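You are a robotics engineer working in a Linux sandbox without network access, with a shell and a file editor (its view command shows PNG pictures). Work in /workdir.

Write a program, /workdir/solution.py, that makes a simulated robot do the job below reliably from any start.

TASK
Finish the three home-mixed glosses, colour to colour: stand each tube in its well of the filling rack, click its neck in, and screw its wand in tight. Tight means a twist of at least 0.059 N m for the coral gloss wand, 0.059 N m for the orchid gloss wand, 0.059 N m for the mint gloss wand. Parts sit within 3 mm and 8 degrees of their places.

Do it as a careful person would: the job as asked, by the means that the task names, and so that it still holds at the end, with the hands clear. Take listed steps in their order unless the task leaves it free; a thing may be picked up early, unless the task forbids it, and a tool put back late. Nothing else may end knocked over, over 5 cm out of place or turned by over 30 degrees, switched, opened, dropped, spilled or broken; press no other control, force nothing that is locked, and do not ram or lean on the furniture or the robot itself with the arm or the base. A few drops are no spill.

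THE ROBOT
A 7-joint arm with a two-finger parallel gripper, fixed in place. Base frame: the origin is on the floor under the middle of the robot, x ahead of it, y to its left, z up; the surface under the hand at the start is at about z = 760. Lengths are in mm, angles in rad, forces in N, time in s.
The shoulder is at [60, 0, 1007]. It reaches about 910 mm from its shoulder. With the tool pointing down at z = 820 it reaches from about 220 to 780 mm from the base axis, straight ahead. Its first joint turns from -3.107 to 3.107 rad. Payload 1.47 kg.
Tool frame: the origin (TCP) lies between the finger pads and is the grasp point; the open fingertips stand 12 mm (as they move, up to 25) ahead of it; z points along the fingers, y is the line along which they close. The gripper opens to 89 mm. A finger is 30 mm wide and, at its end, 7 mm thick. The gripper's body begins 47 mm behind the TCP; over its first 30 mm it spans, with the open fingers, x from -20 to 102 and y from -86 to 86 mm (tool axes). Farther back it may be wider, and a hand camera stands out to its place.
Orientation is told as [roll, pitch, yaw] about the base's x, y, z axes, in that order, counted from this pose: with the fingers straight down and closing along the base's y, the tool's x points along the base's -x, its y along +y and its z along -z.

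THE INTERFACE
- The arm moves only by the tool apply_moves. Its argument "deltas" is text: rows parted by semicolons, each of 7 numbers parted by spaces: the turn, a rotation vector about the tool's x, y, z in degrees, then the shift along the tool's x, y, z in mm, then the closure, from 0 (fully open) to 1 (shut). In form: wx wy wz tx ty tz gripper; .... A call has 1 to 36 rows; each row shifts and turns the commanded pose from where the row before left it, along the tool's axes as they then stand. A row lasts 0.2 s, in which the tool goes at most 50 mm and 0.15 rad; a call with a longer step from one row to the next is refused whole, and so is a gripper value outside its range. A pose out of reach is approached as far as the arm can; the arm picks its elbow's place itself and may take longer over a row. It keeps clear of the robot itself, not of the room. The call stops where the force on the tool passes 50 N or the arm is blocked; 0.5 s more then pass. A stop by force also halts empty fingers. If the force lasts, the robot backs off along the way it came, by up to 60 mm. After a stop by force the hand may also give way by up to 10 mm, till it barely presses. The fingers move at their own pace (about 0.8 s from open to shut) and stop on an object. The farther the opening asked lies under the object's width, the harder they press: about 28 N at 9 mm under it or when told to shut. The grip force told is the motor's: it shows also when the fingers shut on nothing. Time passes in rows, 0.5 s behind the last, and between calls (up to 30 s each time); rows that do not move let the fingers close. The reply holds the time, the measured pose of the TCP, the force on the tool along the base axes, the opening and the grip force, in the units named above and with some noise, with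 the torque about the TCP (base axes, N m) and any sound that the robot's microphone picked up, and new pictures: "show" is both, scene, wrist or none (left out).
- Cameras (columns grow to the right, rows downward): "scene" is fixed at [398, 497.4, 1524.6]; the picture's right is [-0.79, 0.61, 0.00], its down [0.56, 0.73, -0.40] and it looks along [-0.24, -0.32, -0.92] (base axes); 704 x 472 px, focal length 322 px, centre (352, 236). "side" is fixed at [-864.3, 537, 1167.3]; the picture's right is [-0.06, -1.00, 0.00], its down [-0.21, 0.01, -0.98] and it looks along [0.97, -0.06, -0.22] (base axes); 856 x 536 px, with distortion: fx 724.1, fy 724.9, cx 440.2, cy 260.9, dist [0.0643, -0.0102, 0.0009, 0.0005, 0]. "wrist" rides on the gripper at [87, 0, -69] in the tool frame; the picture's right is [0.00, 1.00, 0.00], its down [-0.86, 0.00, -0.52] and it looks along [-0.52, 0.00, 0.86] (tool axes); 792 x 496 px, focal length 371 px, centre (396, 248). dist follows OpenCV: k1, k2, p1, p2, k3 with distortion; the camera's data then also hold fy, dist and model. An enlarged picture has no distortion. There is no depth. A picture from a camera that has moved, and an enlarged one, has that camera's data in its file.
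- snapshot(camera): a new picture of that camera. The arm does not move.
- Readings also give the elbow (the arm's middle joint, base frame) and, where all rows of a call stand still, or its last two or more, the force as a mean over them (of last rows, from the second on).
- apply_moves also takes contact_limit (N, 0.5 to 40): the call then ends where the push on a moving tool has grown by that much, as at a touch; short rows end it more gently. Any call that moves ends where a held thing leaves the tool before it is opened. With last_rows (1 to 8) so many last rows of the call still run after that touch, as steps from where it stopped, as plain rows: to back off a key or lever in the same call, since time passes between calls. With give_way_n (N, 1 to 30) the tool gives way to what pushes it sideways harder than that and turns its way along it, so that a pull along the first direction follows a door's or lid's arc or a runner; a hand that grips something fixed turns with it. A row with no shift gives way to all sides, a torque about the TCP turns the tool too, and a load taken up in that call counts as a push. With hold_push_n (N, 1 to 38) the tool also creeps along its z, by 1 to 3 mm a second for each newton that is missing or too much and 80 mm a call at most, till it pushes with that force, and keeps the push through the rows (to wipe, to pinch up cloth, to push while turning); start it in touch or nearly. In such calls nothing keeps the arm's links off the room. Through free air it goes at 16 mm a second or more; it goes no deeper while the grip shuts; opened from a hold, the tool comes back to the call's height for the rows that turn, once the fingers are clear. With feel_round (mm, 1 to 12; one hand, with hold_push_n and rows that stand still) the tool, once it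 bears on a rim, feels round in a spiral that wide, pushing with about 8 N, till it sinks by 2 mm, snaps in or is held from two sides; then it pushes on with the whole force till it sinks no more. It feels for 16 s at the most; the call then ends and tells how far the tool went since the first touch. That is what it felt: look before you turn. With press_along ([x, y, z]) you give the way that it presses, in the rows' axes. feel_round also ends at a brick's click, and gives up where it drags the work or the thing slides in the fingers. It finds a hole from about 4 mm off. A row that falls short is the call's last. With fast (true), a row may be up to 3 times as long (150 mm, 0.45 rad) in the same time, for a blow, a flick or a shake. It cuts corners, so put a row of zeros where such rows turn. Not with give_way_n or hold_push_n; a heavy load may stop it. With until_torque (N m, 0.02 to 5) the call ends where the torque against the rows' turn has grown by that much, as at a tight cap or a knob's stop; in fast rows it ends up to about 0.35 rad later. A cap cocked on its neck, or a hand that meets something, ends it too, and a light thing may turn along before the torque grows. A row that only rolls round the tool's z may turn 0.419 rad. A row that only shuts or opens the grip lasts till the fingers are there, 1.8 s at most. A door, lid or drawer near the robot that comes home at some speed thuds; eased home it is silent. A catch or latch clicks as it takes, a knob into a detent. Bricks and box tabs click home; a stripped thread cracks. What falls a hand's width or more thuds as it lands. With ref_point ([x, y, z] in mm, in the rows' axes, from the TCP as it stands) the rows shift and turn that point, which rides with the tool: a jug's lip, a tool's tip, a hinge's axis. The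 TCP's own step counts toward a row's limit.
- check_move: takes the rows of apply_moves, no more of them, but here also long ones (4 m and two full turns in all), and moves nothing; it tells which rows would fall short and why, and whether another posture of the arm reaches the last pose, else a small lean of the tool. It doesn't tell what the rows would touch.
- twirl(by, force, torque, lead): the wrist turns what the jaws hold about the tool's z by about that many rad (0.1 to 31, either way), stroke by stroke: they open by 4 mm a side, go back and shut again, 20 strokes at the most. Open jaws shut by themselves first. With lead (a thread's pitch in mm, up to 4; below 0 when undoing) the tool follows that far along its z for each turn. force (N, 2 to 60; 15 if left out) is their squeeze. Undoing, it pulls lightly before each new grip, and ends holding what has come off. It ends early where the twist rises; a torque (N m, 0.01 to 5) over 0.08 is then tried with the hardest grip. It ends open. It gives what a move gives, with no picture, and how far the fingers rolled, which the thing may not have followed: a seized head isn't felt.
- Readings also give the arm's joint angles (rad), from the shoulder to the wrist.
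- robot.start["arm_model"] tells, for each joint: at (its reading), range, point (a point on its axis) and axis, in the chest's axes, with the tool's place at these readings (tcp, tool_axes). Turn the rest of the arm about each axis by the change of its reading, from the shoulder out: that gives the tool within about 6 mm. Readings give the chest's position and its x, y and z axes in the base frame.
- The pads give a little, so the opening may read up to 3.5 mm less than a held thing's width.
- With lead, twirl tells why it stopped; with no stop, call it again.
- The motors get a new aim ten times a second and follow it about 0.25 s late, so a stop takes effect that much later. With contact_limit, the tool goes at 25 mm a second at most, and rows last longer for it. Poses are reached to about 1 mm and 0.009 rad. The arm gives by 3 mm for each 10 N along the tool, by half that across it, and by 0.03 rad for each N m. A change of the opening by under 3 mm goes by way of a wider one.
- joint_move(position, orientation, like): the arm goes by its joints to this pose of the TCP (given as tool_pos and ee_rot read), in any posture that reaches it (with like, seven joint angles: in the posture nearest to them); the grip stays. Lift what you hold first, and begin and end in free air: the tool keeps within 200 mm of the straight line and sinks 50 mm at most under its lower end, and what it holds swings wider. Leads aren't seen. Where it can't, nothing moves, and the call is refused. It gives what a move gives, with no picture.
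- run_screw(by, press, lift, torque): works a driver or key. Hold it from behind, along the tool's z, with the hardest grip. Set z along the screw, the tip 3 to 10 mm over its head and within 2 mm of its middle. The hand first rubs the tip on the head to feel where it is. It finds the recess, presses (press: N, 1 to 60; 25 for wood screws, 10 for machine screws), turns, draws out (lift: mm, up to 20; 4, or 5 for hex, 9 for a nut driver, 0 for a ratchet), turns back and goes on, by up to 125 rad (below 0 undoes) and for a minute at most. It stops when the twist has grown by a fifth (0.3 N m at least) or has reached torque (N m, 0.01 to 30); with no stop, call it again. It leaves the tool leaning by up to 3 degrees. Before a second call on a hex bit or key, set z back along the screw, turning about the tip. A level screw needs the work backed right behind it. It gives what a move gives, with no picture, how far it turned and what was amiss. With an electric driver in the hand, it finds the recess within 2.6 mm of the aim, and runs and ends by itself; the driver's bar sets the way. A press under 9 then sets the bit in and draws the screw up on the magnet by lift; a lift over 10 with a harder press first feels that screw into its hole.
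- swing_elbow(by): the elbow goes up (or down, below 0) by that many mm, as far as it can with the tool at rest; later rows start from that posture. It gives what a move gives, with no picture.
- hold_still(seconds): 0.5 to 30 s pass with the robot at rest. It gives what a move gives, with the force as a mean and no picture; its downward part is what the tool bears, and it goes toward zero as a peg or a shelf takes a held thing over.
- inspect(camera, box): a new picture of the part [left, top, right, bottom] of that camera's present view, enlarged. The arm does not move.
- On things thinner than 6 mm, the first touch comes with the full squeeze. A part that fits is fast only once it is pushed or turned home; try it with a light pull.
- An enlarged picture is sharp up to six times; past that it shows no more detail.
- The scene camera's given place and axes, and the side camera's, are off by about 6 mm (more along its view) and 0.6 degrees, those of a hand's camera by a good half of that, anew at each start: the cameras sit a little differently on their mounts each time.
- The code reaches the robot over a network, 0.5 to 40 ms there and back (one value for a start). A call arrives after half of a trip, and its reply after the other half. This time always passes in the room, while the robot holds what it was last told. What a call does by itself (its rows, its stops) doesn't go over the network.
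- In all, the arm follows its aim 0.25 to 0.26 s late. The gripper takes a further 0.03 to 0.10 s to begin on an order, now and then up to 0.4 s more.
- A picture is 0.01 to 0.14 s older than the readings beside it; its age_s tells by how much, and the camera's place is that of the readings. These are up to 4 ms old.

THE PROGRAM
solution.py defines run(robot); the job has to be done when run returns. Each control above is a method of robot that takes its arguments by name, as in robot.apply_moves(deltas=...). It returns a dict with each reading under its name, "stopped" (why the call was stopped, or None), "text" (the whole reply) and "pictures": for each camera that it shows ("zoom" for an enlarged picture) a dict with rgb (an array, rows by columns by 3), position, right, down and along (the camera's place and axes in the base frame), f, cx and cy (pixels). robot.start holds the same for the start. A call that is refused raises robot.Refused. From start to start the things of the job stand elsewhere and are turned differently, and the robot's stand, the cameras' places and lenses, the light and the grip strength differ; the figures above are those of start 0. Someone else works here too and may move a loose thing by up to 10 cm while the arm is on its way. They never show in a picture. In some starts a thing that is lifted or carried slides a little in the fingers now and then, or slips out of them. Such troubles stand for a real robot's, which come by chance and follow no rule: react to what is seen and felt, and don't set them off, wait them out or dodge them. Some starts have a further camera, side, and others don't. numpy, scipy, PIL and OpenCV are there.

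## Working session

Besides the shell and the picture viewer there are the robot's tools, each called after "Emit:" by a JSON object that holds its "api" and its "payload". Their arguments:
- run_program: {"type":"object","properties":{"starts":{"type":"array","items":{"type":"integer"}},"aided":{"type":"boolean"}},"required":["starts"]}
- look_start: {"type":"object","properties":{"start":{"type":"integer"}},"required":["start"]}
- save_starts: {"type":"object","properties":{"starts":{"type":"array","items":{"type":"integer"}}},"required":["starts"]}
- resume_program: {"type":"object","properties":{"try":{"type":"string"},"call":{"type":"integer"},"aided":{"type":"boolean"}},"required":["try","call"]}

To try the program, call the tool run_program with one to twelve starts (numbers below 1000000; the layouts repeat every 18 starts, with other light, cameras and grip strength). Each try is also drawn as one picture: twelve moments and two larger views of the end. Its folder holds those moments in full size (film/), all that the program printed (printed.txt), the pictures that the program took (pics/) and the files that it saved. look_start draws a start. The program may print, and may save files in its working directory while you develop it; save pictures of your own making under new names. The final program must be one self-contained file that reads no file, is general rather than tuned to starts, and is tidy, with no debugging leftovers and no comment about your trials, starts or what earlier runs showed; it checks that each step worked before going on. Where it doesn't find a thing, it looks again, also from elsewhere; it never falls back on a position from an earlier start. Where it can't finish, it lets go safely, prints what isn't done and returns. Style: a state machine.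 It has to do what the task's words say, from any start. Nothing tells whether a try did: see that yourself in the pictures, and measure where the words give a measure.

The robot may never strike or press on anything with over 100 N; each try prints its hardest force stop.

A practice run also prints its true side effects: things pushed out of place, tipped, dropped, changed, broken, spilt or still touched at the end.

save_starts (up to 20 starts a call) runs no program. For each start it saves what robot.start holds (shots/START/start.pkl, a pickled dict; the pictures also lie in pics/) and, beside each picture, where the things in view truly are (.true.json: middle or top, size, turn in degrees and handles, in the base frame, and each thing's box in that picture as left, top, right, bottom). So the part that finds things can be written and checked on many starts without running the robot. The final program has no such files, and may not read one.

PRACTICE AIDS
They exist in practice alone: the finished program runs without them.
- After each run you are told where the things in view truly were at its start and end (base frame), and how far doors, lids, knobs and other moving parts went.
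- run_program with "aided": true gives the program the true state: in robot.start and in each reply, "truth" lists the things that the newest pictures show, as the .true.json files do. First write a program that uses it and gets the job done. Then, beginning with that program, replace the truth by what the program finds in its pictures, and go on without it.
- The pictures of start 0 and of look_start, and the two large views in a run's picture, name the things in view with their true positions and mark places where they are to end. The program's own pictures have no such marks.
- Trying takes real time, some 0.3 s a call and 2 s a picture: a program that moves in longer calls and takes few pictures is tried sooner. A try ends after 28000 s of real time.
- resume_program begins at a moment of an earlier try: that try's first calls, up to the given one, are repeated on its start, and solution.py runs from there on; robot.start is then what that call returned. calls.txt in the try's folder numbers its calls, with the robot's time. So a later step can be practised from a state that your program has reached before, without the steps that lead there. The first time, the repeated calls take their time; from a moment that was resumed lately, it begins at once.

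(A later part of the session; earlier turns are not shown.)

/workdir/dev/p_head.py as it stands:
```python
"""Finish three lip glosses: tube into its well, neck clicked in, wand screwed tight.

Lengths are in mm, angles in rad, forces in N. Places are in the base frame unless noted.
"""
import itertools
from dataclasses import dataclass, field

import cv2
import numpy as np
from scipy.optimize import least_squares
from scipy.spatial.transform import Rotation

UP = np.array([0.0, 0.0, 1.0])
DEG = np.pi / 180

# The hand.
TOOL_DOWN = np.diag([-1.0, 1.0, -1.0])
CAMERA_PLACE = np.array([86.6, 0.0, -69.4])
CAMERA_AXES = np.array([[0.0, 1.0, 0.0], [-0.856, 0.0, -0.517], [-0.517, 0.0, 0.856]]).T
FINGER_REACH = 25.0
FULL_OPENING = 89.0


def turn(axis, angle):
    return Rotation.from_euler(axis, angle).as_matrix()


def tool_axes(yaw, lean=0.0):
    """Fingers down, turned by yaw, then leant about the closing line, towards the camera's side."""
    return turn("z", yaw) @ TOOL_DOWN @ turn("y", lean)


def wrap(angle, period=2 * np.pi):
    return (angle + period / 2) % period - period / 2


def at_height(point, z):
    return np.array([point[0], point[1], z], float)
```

View /workdir/m.png

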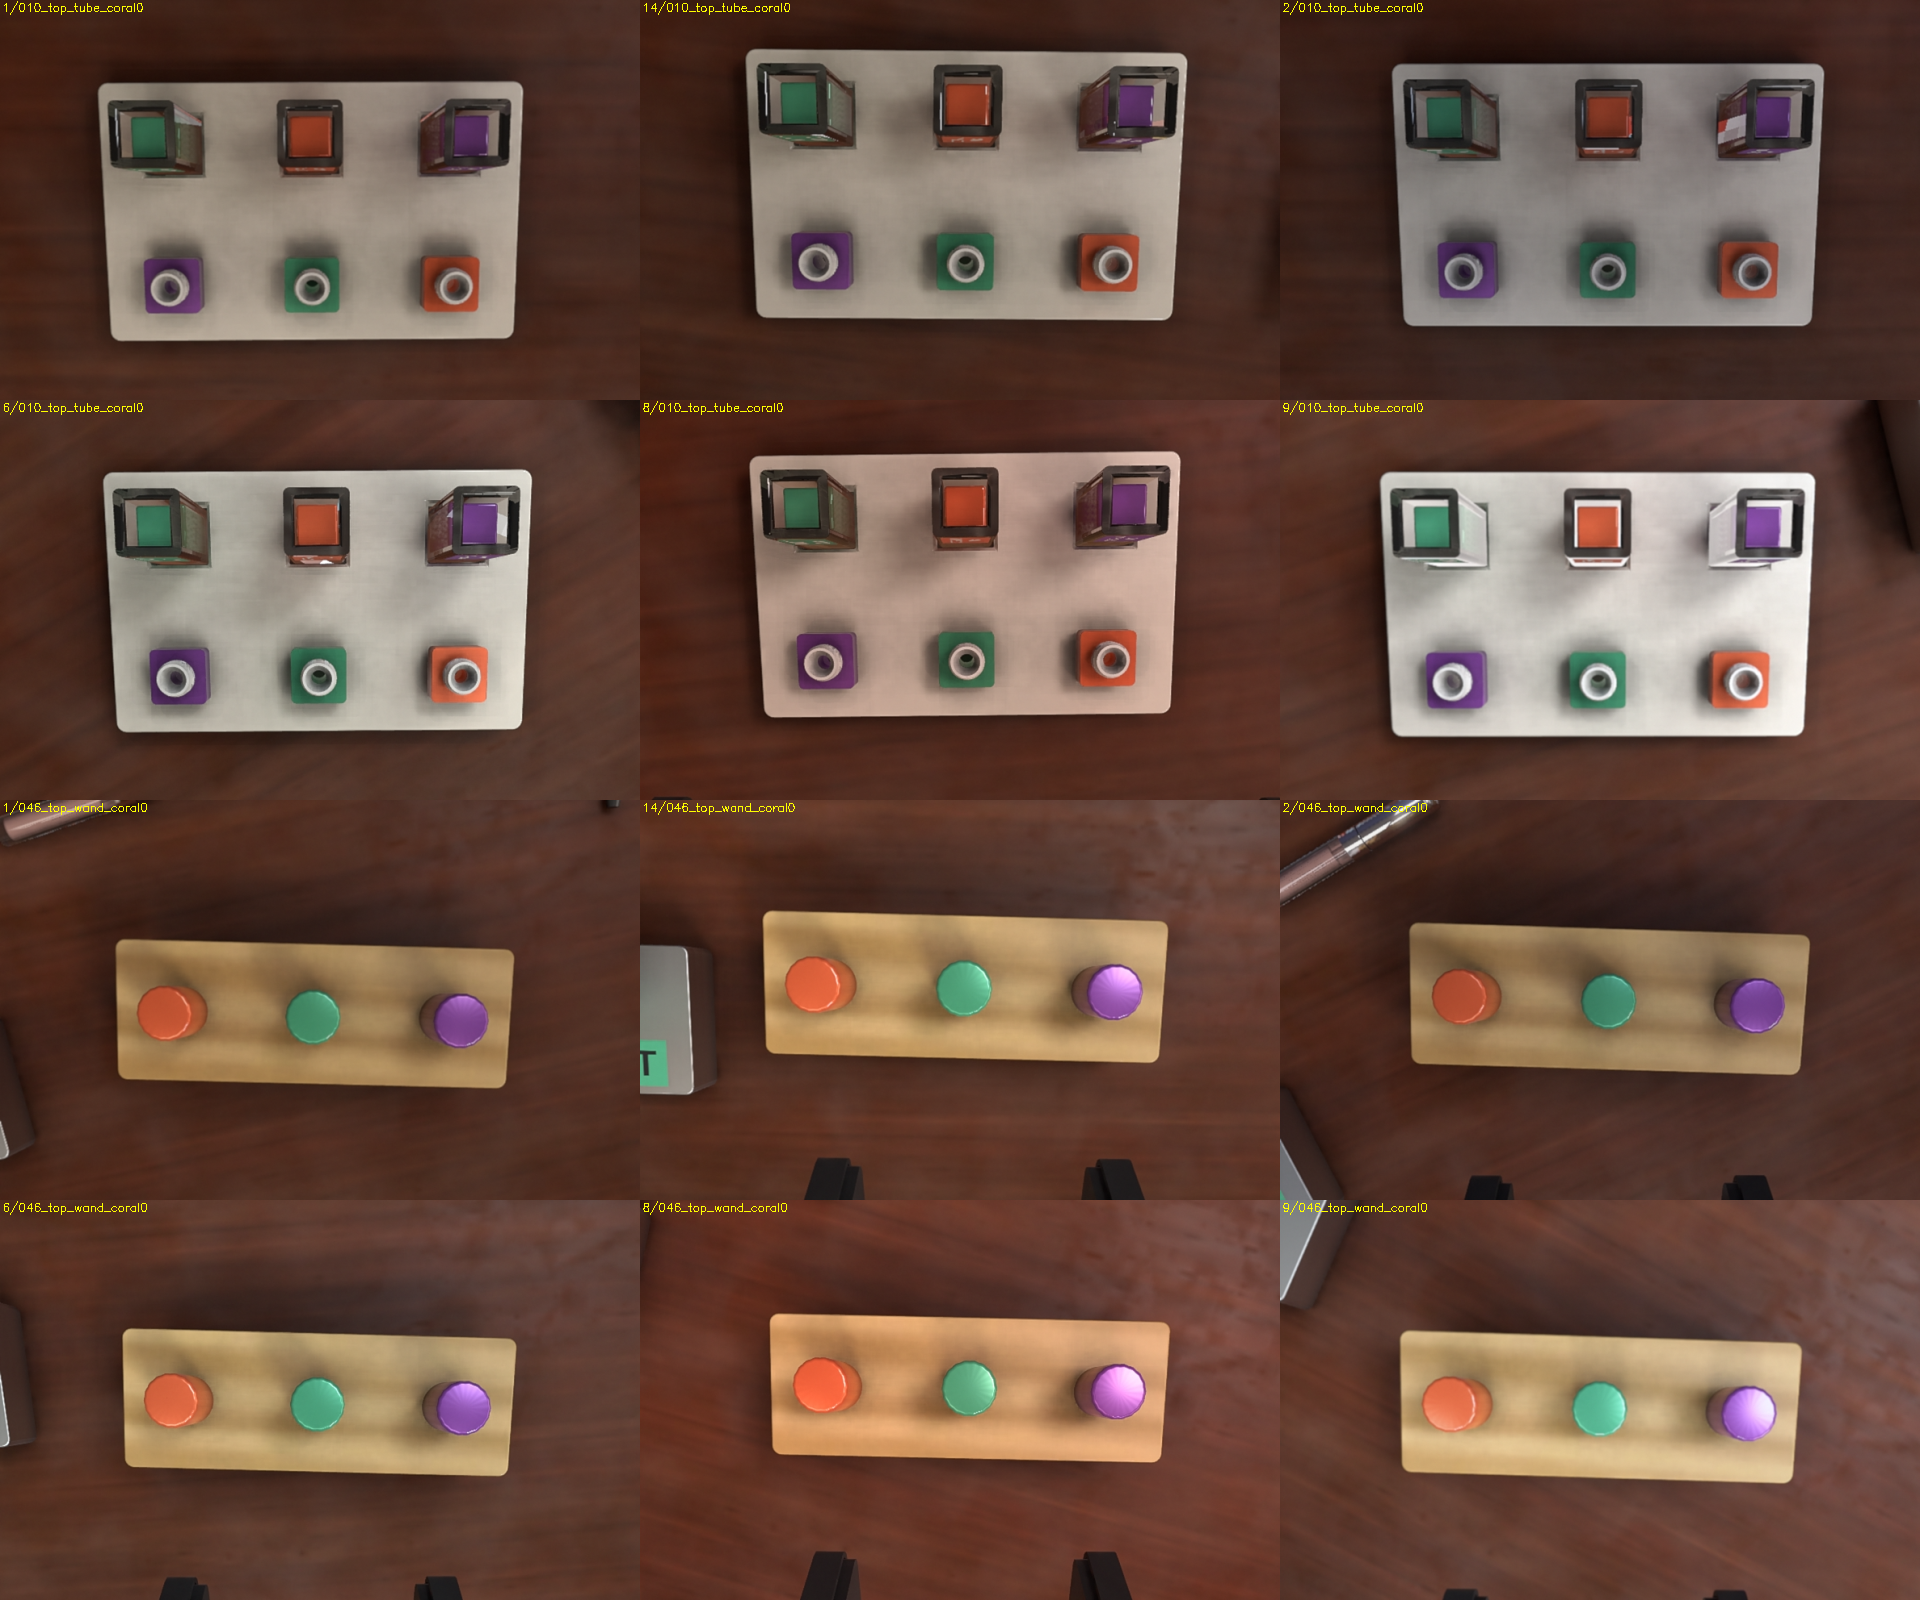

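View /workdir/m2.png

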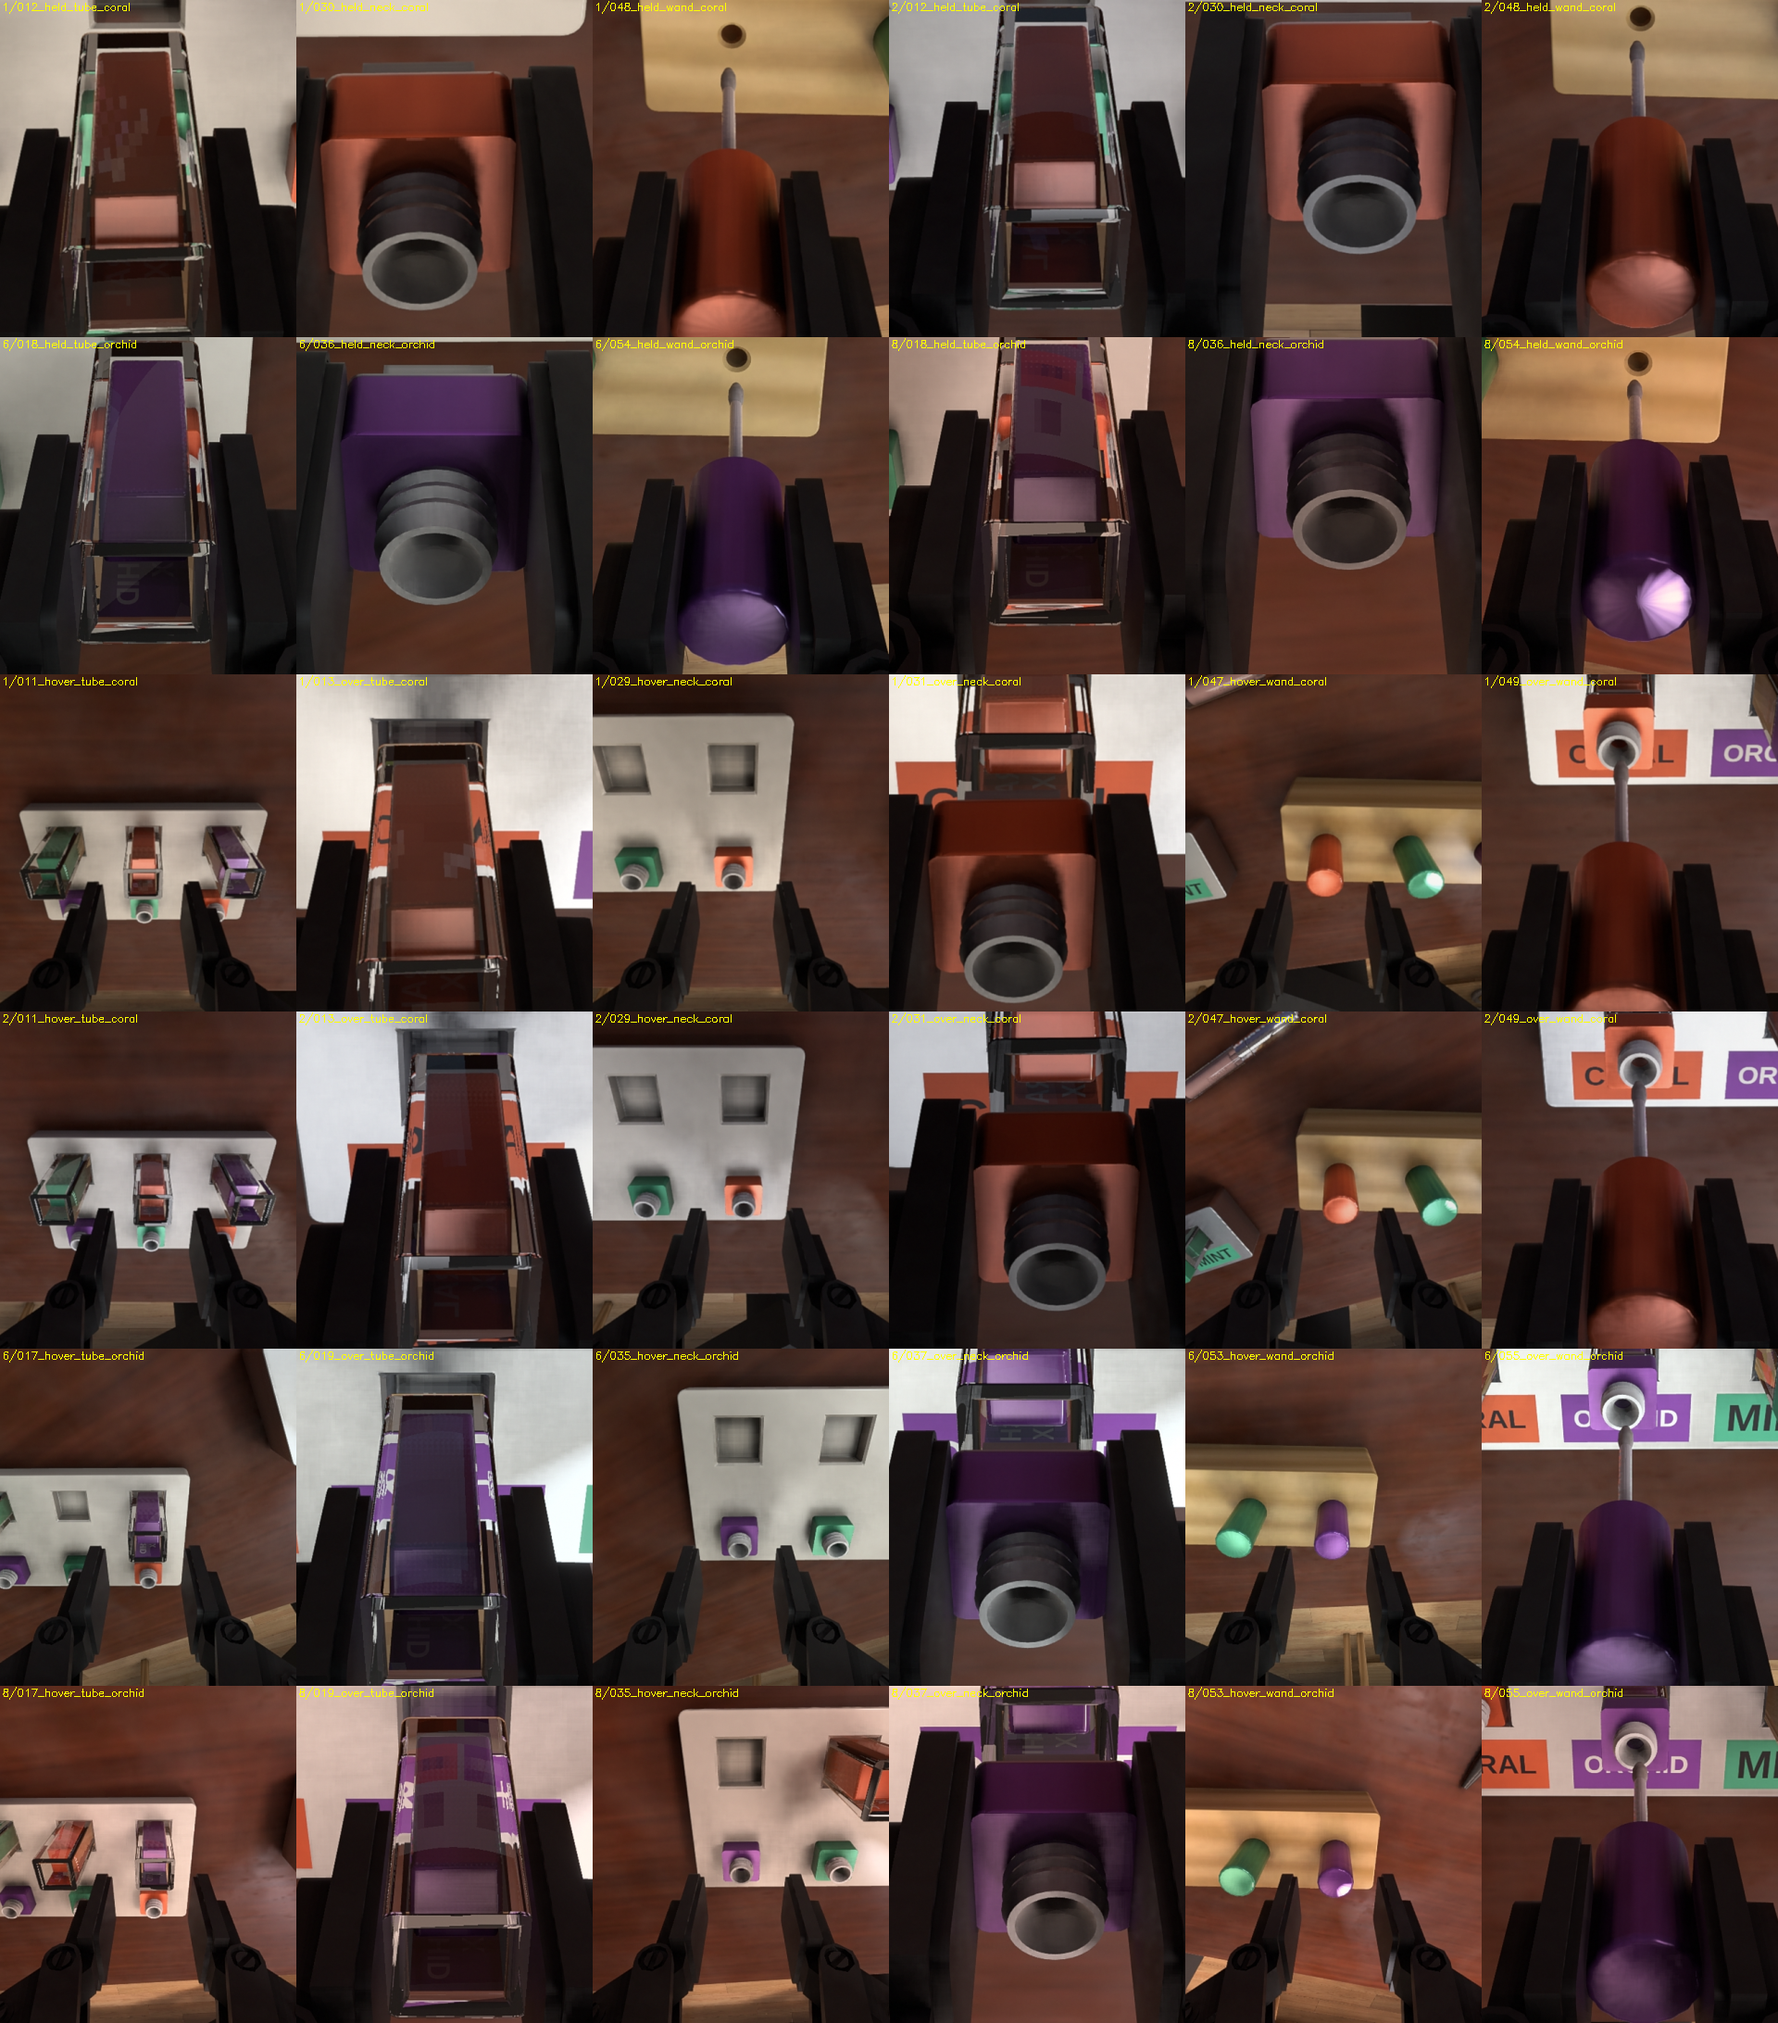

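```bash
cd /workdir; cat > dev/t5.py <<'E'
import pickle,glob,numpy as np
exec(open('dev/p_head.py').read())
def axes(c):
    A=np.array([c['right'],c['down'],c['along']]).T; u,s,v=np.linalg.svd(A); return u@v
for s in (1,2,6,8,9,14):
    V=[pickle.load(open(f,'rb')) for f in sorted(glob.glob(f'runs/009_start{s}/*.pkl'))]
    V=[d for d in V if np.linalg.norm(d['rep']['ft_force'])<2]
    def res(x,mode):
        o=[]
        for d in V:
            c=d['pic'];st=d['rep']
            R=(turn('xyz',st['ee_rot']+x[3:6]) if mode==0 else Rotation.from_rotvec(x[3:6]).as_matrix()@turn('xyz',st['ee_rot']))@TOOL_DOWN
            o+=list(c['position']-(st['tool_pos']+x[:3]+R@x[6:9])); o+=list(200*Rotation.from_matrix(axes(c).T@R@Rotation.from_rotvec(x[9:12]).as_matrix()@CAMERA_AXES).as_rotvec())
        return o
    for mode in (0,1):
        r=least_squares(res,np.zeros(12),args=(mode,),loss='soft_l1',f_scale=.1); print(s,mode,np.round(r.x[:3],2),np.round(r.x[3:6],4),np.round(r.x[6:9],2),np.round(r.x[9:],4),np.round(np.median(abs(r.fun.reshape(-1,6)),0),2),V[0]['pic']['f'])
print({k:v for k,v in V[3]['pic'].items() if k!='rgb'}); print(V[3]['rep'].keys())
S=pickle.load(open('shots/0/start.pkl','rb')); print(S['arm_model']); print(S.keys())
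for s in range(18):
    S=pickle.load(open(f'shots/{s}/start.pkl','rb')); print(s,S['tool_pos'],S['ee_rot'],S['pictures']['wrist']['f'],S['pictures']['wrist']['rgb'].shape,S['chest position'],list(S['pictures']))
E
python dev/t5.py
```

```text
Still running in the background as job /tmp/bash_jobs.1000/9f245b7d0d09 (pid 1867).
```

```bash
cd /workdir; cat /tmp/bash_jobs.1000/9f245b7d0d09/stdout; kill -- -$(cat /tmp/bash_jobs.1000/9f245b7d0d09/pid); sed -i "s/loss='soft_l1',f_scale=.1)/method='lm',max_nfev=60)/" dev/t5.py; export OMP_NUM_THREADS=1 OPENBLAS_NUM_THREADS=1; time timeout 200 python dev/t5.py; uptime
```

```text
1 0 [-1.02 -0.89  0.23] [-0.0659 -0.0917 -0.    ] [ 80.02  -5.21 -76.72] [-0.0669  0.0909 -0.0027] [0.11 0.08 0.1  0.11 0.08 0.11] 370.7
1 1 [-0.99 -0.97  0.23] [-0.001  -0.0004  0.0001] [ 86.73  -0.14 -69.27] [-0.0002 -0.0004  0.0005] [0.1  0.07 0.09 0.1  0.08 0.13] 370.7
2 0 [1.41 0.12 0.12] [-0.1386 -0.0169 -0.0015] [ 85.44  -9.87 -70.1 ] [-0.1383  0.0168 -0.0015] [0.12 0.13 0.09 0.11 0.05 0.11] 370.7
2 1 [1.39 0.12 0.12] [-0.      0.0003 -0.0015] [ 86.62  -0.09 -69.35] [ 0.0001  0.0002 -0.0004] [0.12 0.13 0.09 0.1  0.06 0.1 ] 370.7
6 0 [-1.25 -0.1   0.15] [-0.3065 -0.0816 -0.0004] [ 80.64 -23.05 -72.6 ] [-0.3072  0.0805 -0.0125] [0.1  0.06 0.12 0.12 0.08 0.08] 370.7
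6 1 [-1.22 -0.2   0.17] [-0.0013 -0.0004 -0.0003] [ 8.658e+01 -7.000e-02 -6.936e+01] [0.0003 0.     0.0002] [0.09 0.06 0.12 0.09 0.07 0.09] 370.7
8 0 [0.08 0.87 0.09] [ 0.0223 -0.0173  0.0005] [ 85.54   1.69 -70.79] [0.0223 0.0171 0.0004] [0.11 0.13 0.09 0.1  0.07 0.13] 370.7
8 1 [0.07 0.87 0.09] [-0.0001  0.0002  0.0004] [ 86.75   0.1  -69.33] [-0.     -0.0001  0.0001] [0.11 0.13 0.1  0.1  0.07 0.12] 370.7
9 0 [0.47 1.25 0.22] [-0.0723 -0.0202 -0.0016] [ 85.21  -5.23 -70.72] [-0.0713  0.0194 -0.0006] [0.12 0.08 0.12 0.12 0.07 0.12] 370.7
9 1 [0.38 1.3  0.23] [ 0.0005  0.0012 -0.0018] [ 86.62  -0.12 -69.21] [ 0.     -0.0003 -0.0001] [0.12 0.08 0.11 0.12 0.08 0.11] 370.7
14 0 [-0.64  1.13  0.37] [ 0.0492 -0.086   0.0005] [ 80.4    3.84 -76.17] [0.049  0.0867 0.002 ] [0.14 0.09 0.08 0.09 0.09 0.09] 370.7
14 1 [-0.6   1.18  0.35] [ 0.0007 -0.0005  0.0007] [ 86.66   0.11 -69.04] [-0.0003 -0.0001  0.0001] [0.13 0.1  0.09 0.07 0.08 0.09] 370.7
{'position': array([ 443.9,  479.4, 1098.1]), 'right': array([ 7.079e-01,  7.063e-01, -5.000e-04]), 'down': array([ 0.6884, -0.6897,  0.2244]), 'along': array([ 0.1581, -0.1591, -0.9745]), 'f': 655.4, 'cx': 390.7, 'cy': 347.0, 'age_s': 0.111}
dict_keys(['stopped', 'text', 'time', 'tool_pos', 'ee_rot', 'ft_force', 'mean force', 'moment', 'opening', 'gripper_force', 'joint angles', 'elbow', "joints allow a turn about the tool's z of", 'chest position', 'chest axes', 'truth'])
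{'at': [1.60797, 0.10716, 0.01222, 1.52646, -0.0014, 1.50779, -1.52175], 'range': [[-3.05433, 3.05433], [-2.02458, 2.05949], [-3.05433, 3.05433], [-0.05236, 3.15905], [-3.05433, 3.05433], [-1.65806, 3.10669], [-3.05433, 3.05433]], 'point': [[60.0, 0.0, 0.0], [60.0, 0.0, 0.0], [58.8, 31.3, 291.3], [56.3, 83.5, 285.7], [39.2, 429.7, 341.5], [39.2, 429.7, 341.5], [35.5, 505.7, 244.5]], 'axis': [[0.0, 0.0, 1.0], [-0.9993, -0.0371, 0.0], [-0.004, 0.107, 0.9943], [-0.9988, -0.0493, 0.0013], [-0.0493, 0.9968, -0.0629], [-0.9988, -0.0494, -0.0001], [0.0001, 0.0001, -1.0]], 'slides': [False, False, False, False, False, False, False], 'tcp': [35.5, 505.7, 94.7], 'tool_axes': [[-1.0, -0.0004, -0.0001], [-0.0004, 1.0, 0.0001], [0.0001, 0.0001, -1.0]]}
dict_keys(['stopped', 'text', 'time', 'tool_pos', 'ee_rot', 'ft_force', 'moment', 'opening', 'gripper_force', 'joint angles', 'elbow', 'chest position', 'chest axes', 'pictures', 'arm_model'])
0 [35.1, 505.7, 1101.8] [0.0, 0.0, 0.0] 370.7 (496, 792, 3) [0.1, -0.0, 1006.9] ['scene', 'wrist', 'side']
1 [78.8, 464.6, 1051.2] [0.0, 0.0, 0.0] 370.7 (496, 792, 3) [-0.0, 0.1, 1006.9] ['scene', 'wrist', 'side']
2 [531.3, -52.0, 1033.4] [0.0, 0.0, 0.0] 370.7 (496, 792, 3) [0.0, -0.1, 1007.1] ['scene', 'wrist', 'side']
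3 [248.3, 338.7, 1093.4] [0.0, 0.0, 0.0] 370.7 (496, 792, 3) [0.1, -0.1, 1007.0] ['scene', 'wrist', 'side']
4 [391.3, 363.4, 1097.4] [0.0, 0.0, 0.0] 370.7 (496, 792, 3) [0.1, -0.1, 1007.0] ['scene', 'wrist', 'side']
5 [399.1, 234.3, 1034.5] [0.0, 0.0, 0.002] 370.7 (496, 792, 3) [0.1, 0.1, 1006.9] ['scene', 'wrist', 'side']
6 [435.0, 94.7, 1031.0] [0.0, 0.0, 0.0] 370.7 (496, 792, 3) [0.1, -0.1, 1007.1] ['scene', 'wrist', 'side']
7 [389.3, 41.7, 1050.4] [0.0, 0.0, 0.0] 370.7 (496, 792, 3) [0.3, 0.0, 1006.9] ['scene', 'wrist', 'side']
8 [136.7, 355.5, 1099.3] [0.0, 0.0, 0.0] 370.7 (496, 792, 3) [0.1, 0.2, 1007.1] ['scene', 'wrist', 'side']
9 [122.8, 365.9, 1051.7] [0.0, 0.0, 0.0] 370.7 (496, 792, 3) [0.0, -0.1, 1007.0] ['scene', 'wrist', 'side']
10 [278.1, 450.2, 1103.3] [0.0, 0.0, 0.002] 370.7 (496, 792, 3) [0.1, 0.1, 1007.0] ['scene', 'wrist', 'side']
11 [456.0, 278.1, 1035.0] [0.0, 0.0, 0.0] 370.7 (496, 792, 3) [0.1, -0.0, 1007.0] ['scene', 'wrist', 'side']
12 [365.1, 141.7, 1096.3] [0.0, 0.0, 0.0] 370.7 (496, 792, 3) [-0.0, -0.1, 1007.2] ['scene', 'wrist', 'side']
13 [415.0, 72.2, 1053.3] [0.0, 0.0, 0.0] 370.7 (496, 792, 3) [0.1, -0.2, 1006.9] ['scene', 'wrist', 'side']
14 [411.3, 32.0, 1059.9] [0.0, 0.0, 0.0] 370.7 (496, 792, 3) [-0.0, 0.0, 1006.9] ['scene', 'wrist', 'side']
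15 [70.2, 493.9, 1023.3] [0.0, 0.0, 0.0] 370.7 (496, 792, 3) [0.1, 0.1, 1007.1] ['scene', 'wrist', 'side']
16 [436.2, 308.3, 1032.6] [0.0, 0.0, 0.0] 370.7 (496, 792, 3) [-0.1, -0.0, 1006.9] ['scene', 'wrist', 'side']
17 [200.4, 426.4, 1022.6] [0.0, 0.0, 0.0] 370.7 (496, 792, 3) [0.1, 0.0, 1007.1] ['scene', 'wrist', 'side']
1 0 [-1.01 -0.88  0.22] [ 0.0002 -0.0819  0.0005] [ 8.076e+01 -7.000e-02 -7.612e+01] [-0.0008  0.0813  0.0008] [0.11 0.09 0.1  0.11 0.09 0.1 ] 370.7
1 1 [-0.98 -0.95  0.23] [-0.0009 -0.0004  0.0005] [ 86.72  -0.1  -69.27] [-0.0002 -0.0005  0.0008] [0.1  0.08 0.09 0.1  0.08 0.12] 370.7
2 0 [1.42 0.12 0.2 ] [ 0.0172 -0.0298 -0.0016] [ 84.5    1.14 -71.8 ] [ 0.0175  0.0297 -0.0002] [0.11 0.13 0.09 0.11 0.05 0.11] 370.7
2 1 [1.4  0.14 0.2 ] [ 0.0002  0.0002 -0.0016] [ 86.6   -0.09 -69.26] [ 0.     -0.     -0.0005] [0.12 0.13 0.09 0.1  0.05 0.11] 370.7
6 0 [-1.27 -0.12  0.16] [-0.0012 -0.0949 -0.0003] [ 79.66  -0.16 -77.22] [-0.0021  0.0944  0.0001] [0.1  0.07 0.12 0.12 0.08 0.07] 370.7
6 1 [-1.24 -0.21  0.17] [-0.0013 -0.0003 -0.0001] [ 8.661e+01 -5.000e-02 -6.935e+01] [ 0.0002 -0.      0.0004] [0.09 0.07 0.13 0.09 0.08 0.09] 370.7
8 0 [0.11 0.88 0.11] [ 0.0455 -0.0179  0.0008] [ 85.47   3.35 -70.79] [0.0455 0.0176 0.0009] [0.11 0.11 0.1  0.1  0.07 0.12] 370.7
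8 1 [0.1  0.88 0.11] [-0.      0.0001  0.0008] [ 86.73   0.13 -69.34] [-0.     -0.0002  0.0005] [0.12 0.12 0.1  0.1  0.07 0.12] 370.7
9 0 [0.42 1.28 0.22] [ 0.0024 -0.0605 -0.002 ] [ 8.227e+01  8.000e-02 -7.429e+01] [ 0.0035  0.0597 -0.0002] [0.12 0.09 0.11 0.13 0.08 0.13] 370.7
9 1 [0.32 1.32 0.22] [ 0.0005  0.0014 -0.002 ] [ 86.62  -0.1  -69.22] [-0.0001 -0.0002 -0.0004] [0.13 0.08 0.11 0.12 0.08 0.11] 370.7
14 0 [-0.64  1.1   0.4 ] [-0.0094 -0.0682  0.0004] [ 81.77  -0.64 -74.8 ] [-0.0095  0.0689 -0.0005] [0.13 0.09 0.08 0.09 0.09 0.09] 370.7
14 1 [-0.61  1.15  0.4 ] [ 0.0007 -0.0004  0.0006] [ 8.668e+01  8.000e-02 -6.900e+01] [-0.0003 -0.     -0.    ] [0.13 0.1  0.09 0.07 0.08 0.09] 370.7
{'position': array([ 443.9,  479.4, 1098.1]), 'right': array([ 7.079e-01,  7.063e-01, -5.000e-04]), 'down': array([ 0.6884, -0.6897,  0.2244]), 'along': array([ 0.1581, -0.1591, -0.9745]), 'f': 655.4, 'cx': 390.7, 'cy': 347.0, 'age_s': 0.111}
dict_keys(['stopped', 'text', 'time', 'tool_pos', 'ee_rot', 'ft_force', 'mean force', 'moment', 'opening', 'gripper_force', 'joint angles', 'elbow', "joints allow a turn about the tool's z of", 'chest position', 'chest axes', 'truth'])
{'at': [1.60797, 0.10716, 0.01222, 1.52646, -0.0014, 1.50779, -1.52175], 'range': [[-3.05433, 3.05433], [-2.02458, 2.05949], [-3.05433, 3.05433], [-0.05236, 3.15905], [-3.05433, 3.05433], [-1.65806, 3.10669], [-3.05433, 3.05433]], 'point': [[60.0, 0.0, 0.0], [60.0, 0.0, 0.0], [58.8, 31.3, 291.3], [56.3, 83.5, 285.7], [39.2, 429.7, 341.5], [39.2, 429.7, 341.5], [35.5, 505.7, 244.5]], 'axis': [[0.0, 0.0, 1.0], [-0.9993, -0.0371, 0.0], [-0.004, 0.107, 0.9943], [-0.9988, -0.0493, 0.0013], [-0.0493, 0.9968, -0.0629], [-0.9988, -0.0494, -0.0001], [0.0001, 0.0001, -1.0]], 'slides': [False, False, False, False, False, False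, False], 'tcp': [35.5, 505.7, 94.7], 'tool_axes': [[-1.0, -0.0004, -0.0001], [-0.0004, 1.0, 0.0001], [0.0001, 0.0001, -1.0]]}
dict_keys(['stopped', 'text', 'time', 'tool_pos', 'ee_rot', 'ft_force', 'moment', 'opening', 'gripper_force', 'joint angles', 'elbow', 'chest position', 'chest axes', 'pictures', 'arm_model'])
0 [35.1, 505.7, 1101.8] [0.0, 0.0, 0.0] 370.7 (496, 792, 3) [0.1, -0.0, 1006.9] ['scene', 'wrist', 'side']
1 [78.8, 464.6, 1051.2] [0.0, 0.0, 0.0] 370.7 (496, 792, 3) [-0.0, 0.1, 1006.9] ['scene', 'wrist', 'side']
2 [531.3, -52.0, 1033.4] [0.0, 0.0, 0.0] 370.7 (496, 792, 3) [0.0, -0.1, 1007.1] ['scene', 'wrist', 'side']
3 [248.3, 338.7, 1093.4] [0.0, 0.0, 0.0] 370.7 (496, 792, 3) [0.1, -0.1, 1007.0] ['scene', 'wrist', 'side']
4 [391.3, 363.4, 1097.4] [0.0, 0.0, 0.0] 370.7 (496, 792, 3) [0.1, -0.1, 1007.0] ['scene', 'wrist', 'side']
5 [399.1, 234.3, 1034.5] [0.0, 0.0, 0.002] 370.7 (496, 792, 3) [0.1, 0.1, 1006.9] ['scene', 'wrist', 'side']
6 [435.0, 94.7, 1031.0] [0.0, 0.0, 0.0] 370.7 (496, 792, 3) [0.1, -0.1, 1007.1] ['scene', 'wrist', 'side']
7 [389.3, 41.7, 1050.4] [0.0, 0.0, 0.0] 370.7 (496, 792, 3) [0.3, 0.0, 1006.9] ['scene', 'wrist', 'side']
8 [136.7, 355.5, 1099.3] [0.0, 0.0, 0.0] 370.7 (496, 792, 3) [0.1, 0.2, 1007.1] ['scene', 'wrist', 'side']
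9 [122.8, 365.9, 1051.7] [0.0, 0.0, 0.0] 370.7 (496, 792, 3) [0.0, -0.1, 1007.0] ['scene', 'wrist', 'side']
10 [278.1, 450.2, 1103.3] [0.0, 0.0, 0.002] 370.7 (496, 792, 3) [0.1, 0.1, 1007.0] ['scene', 'wrist', 'side']
11 [456.0, 278.1, 1035.0] [0.0, 0.0, 0.0] 370.7 (496, 792, 3) [0.1, -0.0, 1007.0] ['scene', 'wrist', 'side']
12 [365.1, 141.7, 1096.3] [0.0, 0.0, 0.0] 370.7 (496, 792, 3) [-0.0, -0.1, 1007.2] ['scene', 'wrist', 'side']
13 [415.0, 72.2, 1053.3] [0.0, 0.0, 0.0] 370.7 (496, 792, 3) [0.1, -0.2, 1006.9] ['scene', 'wrist', 'side']
14 [411.3, 32.0, 1059.9] [0.0, 0.0, 0.0] 370.7 (496, 792, 3) [-0.0, 0.0, 1006.9] ['scene', 'wrist', 'side']
15 [70.2, 493.9, 1023.3] [0.0, 0.0, 0.0] 370.7 (496, 792, 3) [0.1, 0.1, 1007.1] ['scene', 'wrist', 'side']
16 [436.2, 308.3, 1032.6] [0.0, 0.0, 0.0] 370.7 (496, 792, 3) [-0.1, -0.0, 1006.9] ['scene', 'wrist', 'side']
17 [200.4, 426.4, 1022.6] [0.0, 0.0, 0.0] 370.7 (496, 792, 3) [0.1, 0.0, 1007.1] ['scene', 'wrist', 'side']
 17:05:16 up  1:13,  0 users,  load average: 0.88, 0.87, 0.54bash: kill: (-1867) - No such process

real	0m50.719s
user	0m49.370s
sys	0m0.513s
```

```bash
cd /workdir; export OMP_NUM_THREADS=1; cat > dev/t6.py <<'E'
import pickle,glob,numpy as np
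exec(open('dev/p_head.py').read())
def col(c,P,r=3):
    A=np.array([c['right'],c['down'],c['along']]).T; q=(np.array(P)-c['position'])@A; u,v=(q[:2]/q[2]*c['f']+[c['cx'],c['cy']]).astype(int)
    return u,v
def hsv(px):
    m=np.median(px.reshape(-1,3),0).astype('f4'); h=cv2.cvtColor(m[None,None]/255,cv2.COLOR_RGB2HSV)[0,0]; return '%3d/%.2f/%3d'%(h[0],h[1],h[2]*255)
for s in (1,2,6,8,9,14):
  print('start',s)
  for pat in('*cal1.pkl','*cal0.pkl','*top_tube_coral0.pkl','*top_wand_coral0.pkl'):
    d=pickle.load(open(glob.glob(f'runs/009_start{s}/'+pat)[0],'rb')); im=d['pic']['rgb']
    H=cv2.cvtColor(im.astype('f4')/255,cv2.COLOR_RGB2HSV); C=H[...,1]*H[...,2]*255; out=[]
    tab=np.r_[im[:20].reshape(-1,3),im[:,:20].reshape(-1,3)]; out.append('table '+hsv(tab)); tv=np.median(tab[:,0])
    for nm,lo,hi in(('mint',110,190),('orch',250,320),('coral',0,21),('wood',22,50)):
        m=(H[...,0]>lo)&(H[...,0]<hi)&(H[...,1]>.25)&(C>20)
        if nm in('coral','wood'): m&=(H[...,2]*255>1.55*tv)&(H[...,1]>.4)
        m=cv2.erode(m.astype('u1'),np.ones((5,5)))>0
        if m.sum()>100: out.append(nm+' '+hsv(im[m]))
    m=(H[...,1]<.3)&(im[...,1]>70)
    if m.sum()>5000: out.append('white '+hsv(im[m]))
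    print('  ',pat[1:9],' '.join(out))
E
python dev/t6.py
```

```text
start 1
   cal1.pkl table  16/0.61/ 70 mint 151/0.48/155 orch 287/0.51/139 coral  13/0.70/196 white  22/0.06/136
   cal0.pkl table  16/0.55/ 88 mint 150/0.46/195 orch 287/0.49/172 coral  13/0.69/232 wood  28/0.45/214 white  23/0.05/182
   top_tube table  15/0.65/ 65 mint 145/0.49/ 95 orch 290/0.51/ 90 coral  13/0.76/140 white  32/0.17/152
   top_wand table  16/0.56/ 78 mint 149/0.51/138 orch 287/0.51/139 coral  14/0.74/189 wood  33/0.49/160
start 2
   cal1.pkl table  13/0.56/ 78 mint 157/0.50/175 orch 280/0.54/166 coral  13/0.68/216 white 240/0.05/147
   cal0.pkl table  11/0.48/ 77 mint 156/0.49/175 orch 280/0.53/166 coral  13/0.66/211 white 233/0.06/161
   top_tube table  14/0.60/ 57 mint 155/0.52/ 84 orch 280/0.55/ 95 coral  12/0.72/130 white  22/0.06/134
   top_wand table  12/0.52/ 73 mint 155/0.53/135 orch 278/0.55/146 coral  13/0.72/173 wood  34/0.45/149 white   8/0.06/117
start 6
   cal1.pkl table  15/0.56/ 90 mint 156/0.49/196 orch 278/0.52/180 coral  15/0.67/233 white 179/0.01/159
   cal0.pkl table  15/0.52/ 80 mint 155/0.48/190 orch 279/0.52/174 coral  14/0.66/213 white 195/0.02/166
   top_tube table  16/0.57/ 77 mint 150/0.52/113 orch 283/0.53/110 coral  13/0.71/178 white  43/0.09/173
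   top_wand table  16/0.51/ 90 mint 154/0.53/162 orch 278/0.51/175 coral  14/0.70/216 wood  37/0.45/176
start 8
   cal1.pkl table  13/0.62/102 mint 146/0.40/202 orch 297/0.50/180 coral  14/0.71/255 white  11/0.14/186
   cal0.pkl table  14/0.61/ 95 mint 145/0.39/192 orch 298/0.48/170 coral  13/0.72/234 wood  25/0.51/178 white  13/0.14/187
   top_tube table  12/0.68/ 75 mint 141/0.43/ 97 orch 304/0.52/ 98 coral  11/0.77/168 white  20/0.24/177
   top_wand table  12/0.64/102 mint 145/0.44/167 orch 297/0.45/204 coral  12/0.75/243 wood  28/0.50/212
start 9
   cal1.pkl table  15/0.55/ 93 mint 158/0.48/205 orch 277/0.52/194 coral  14/0.65/241 white 223/0.07/167
   cal0.pkl table  15/0.53/104 mint 159/0.43/249 orch 277/0.50/240 coral  16/0.57/254 white 226/0.06/214
   top_tube table  14/0.54/ 89 mint 154/0.52/135 orch 280/0.53/137 coral  12/0.69/201 white  38/0.05/201
   top_wand table  14/0.52/100 mint 158/0.52/185 orch 274/0.48/227 coral  15/0.67/229 wood  35/0.43/185 white 149/0.02/131
start 14
   cal1.pkl table  15/0.57/101 mint 151/0.45/217 orch 287/0.50/196 coral  16/0.68/255 white  17/0.04/180
   cal0.pkl table  16/0.57/ 99 mint 150/0.44/217 orch 287/0.48/192 coral  14/0.69/251 wood  28/0.46/173 white  14/0.04/188
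   top_tube table  16/0.65/ 62 mint 146/0.51/ 93 orch 289/0.51/ 93 coral  13/0.75/143 white  31/0.16/153
   top_wand table  17/0.56/ 99 mint 151/0.49/173 orch 285/0.48/185 coral  14/0.73/221 wood  33/0.47/191 white  66/0.07/131
```

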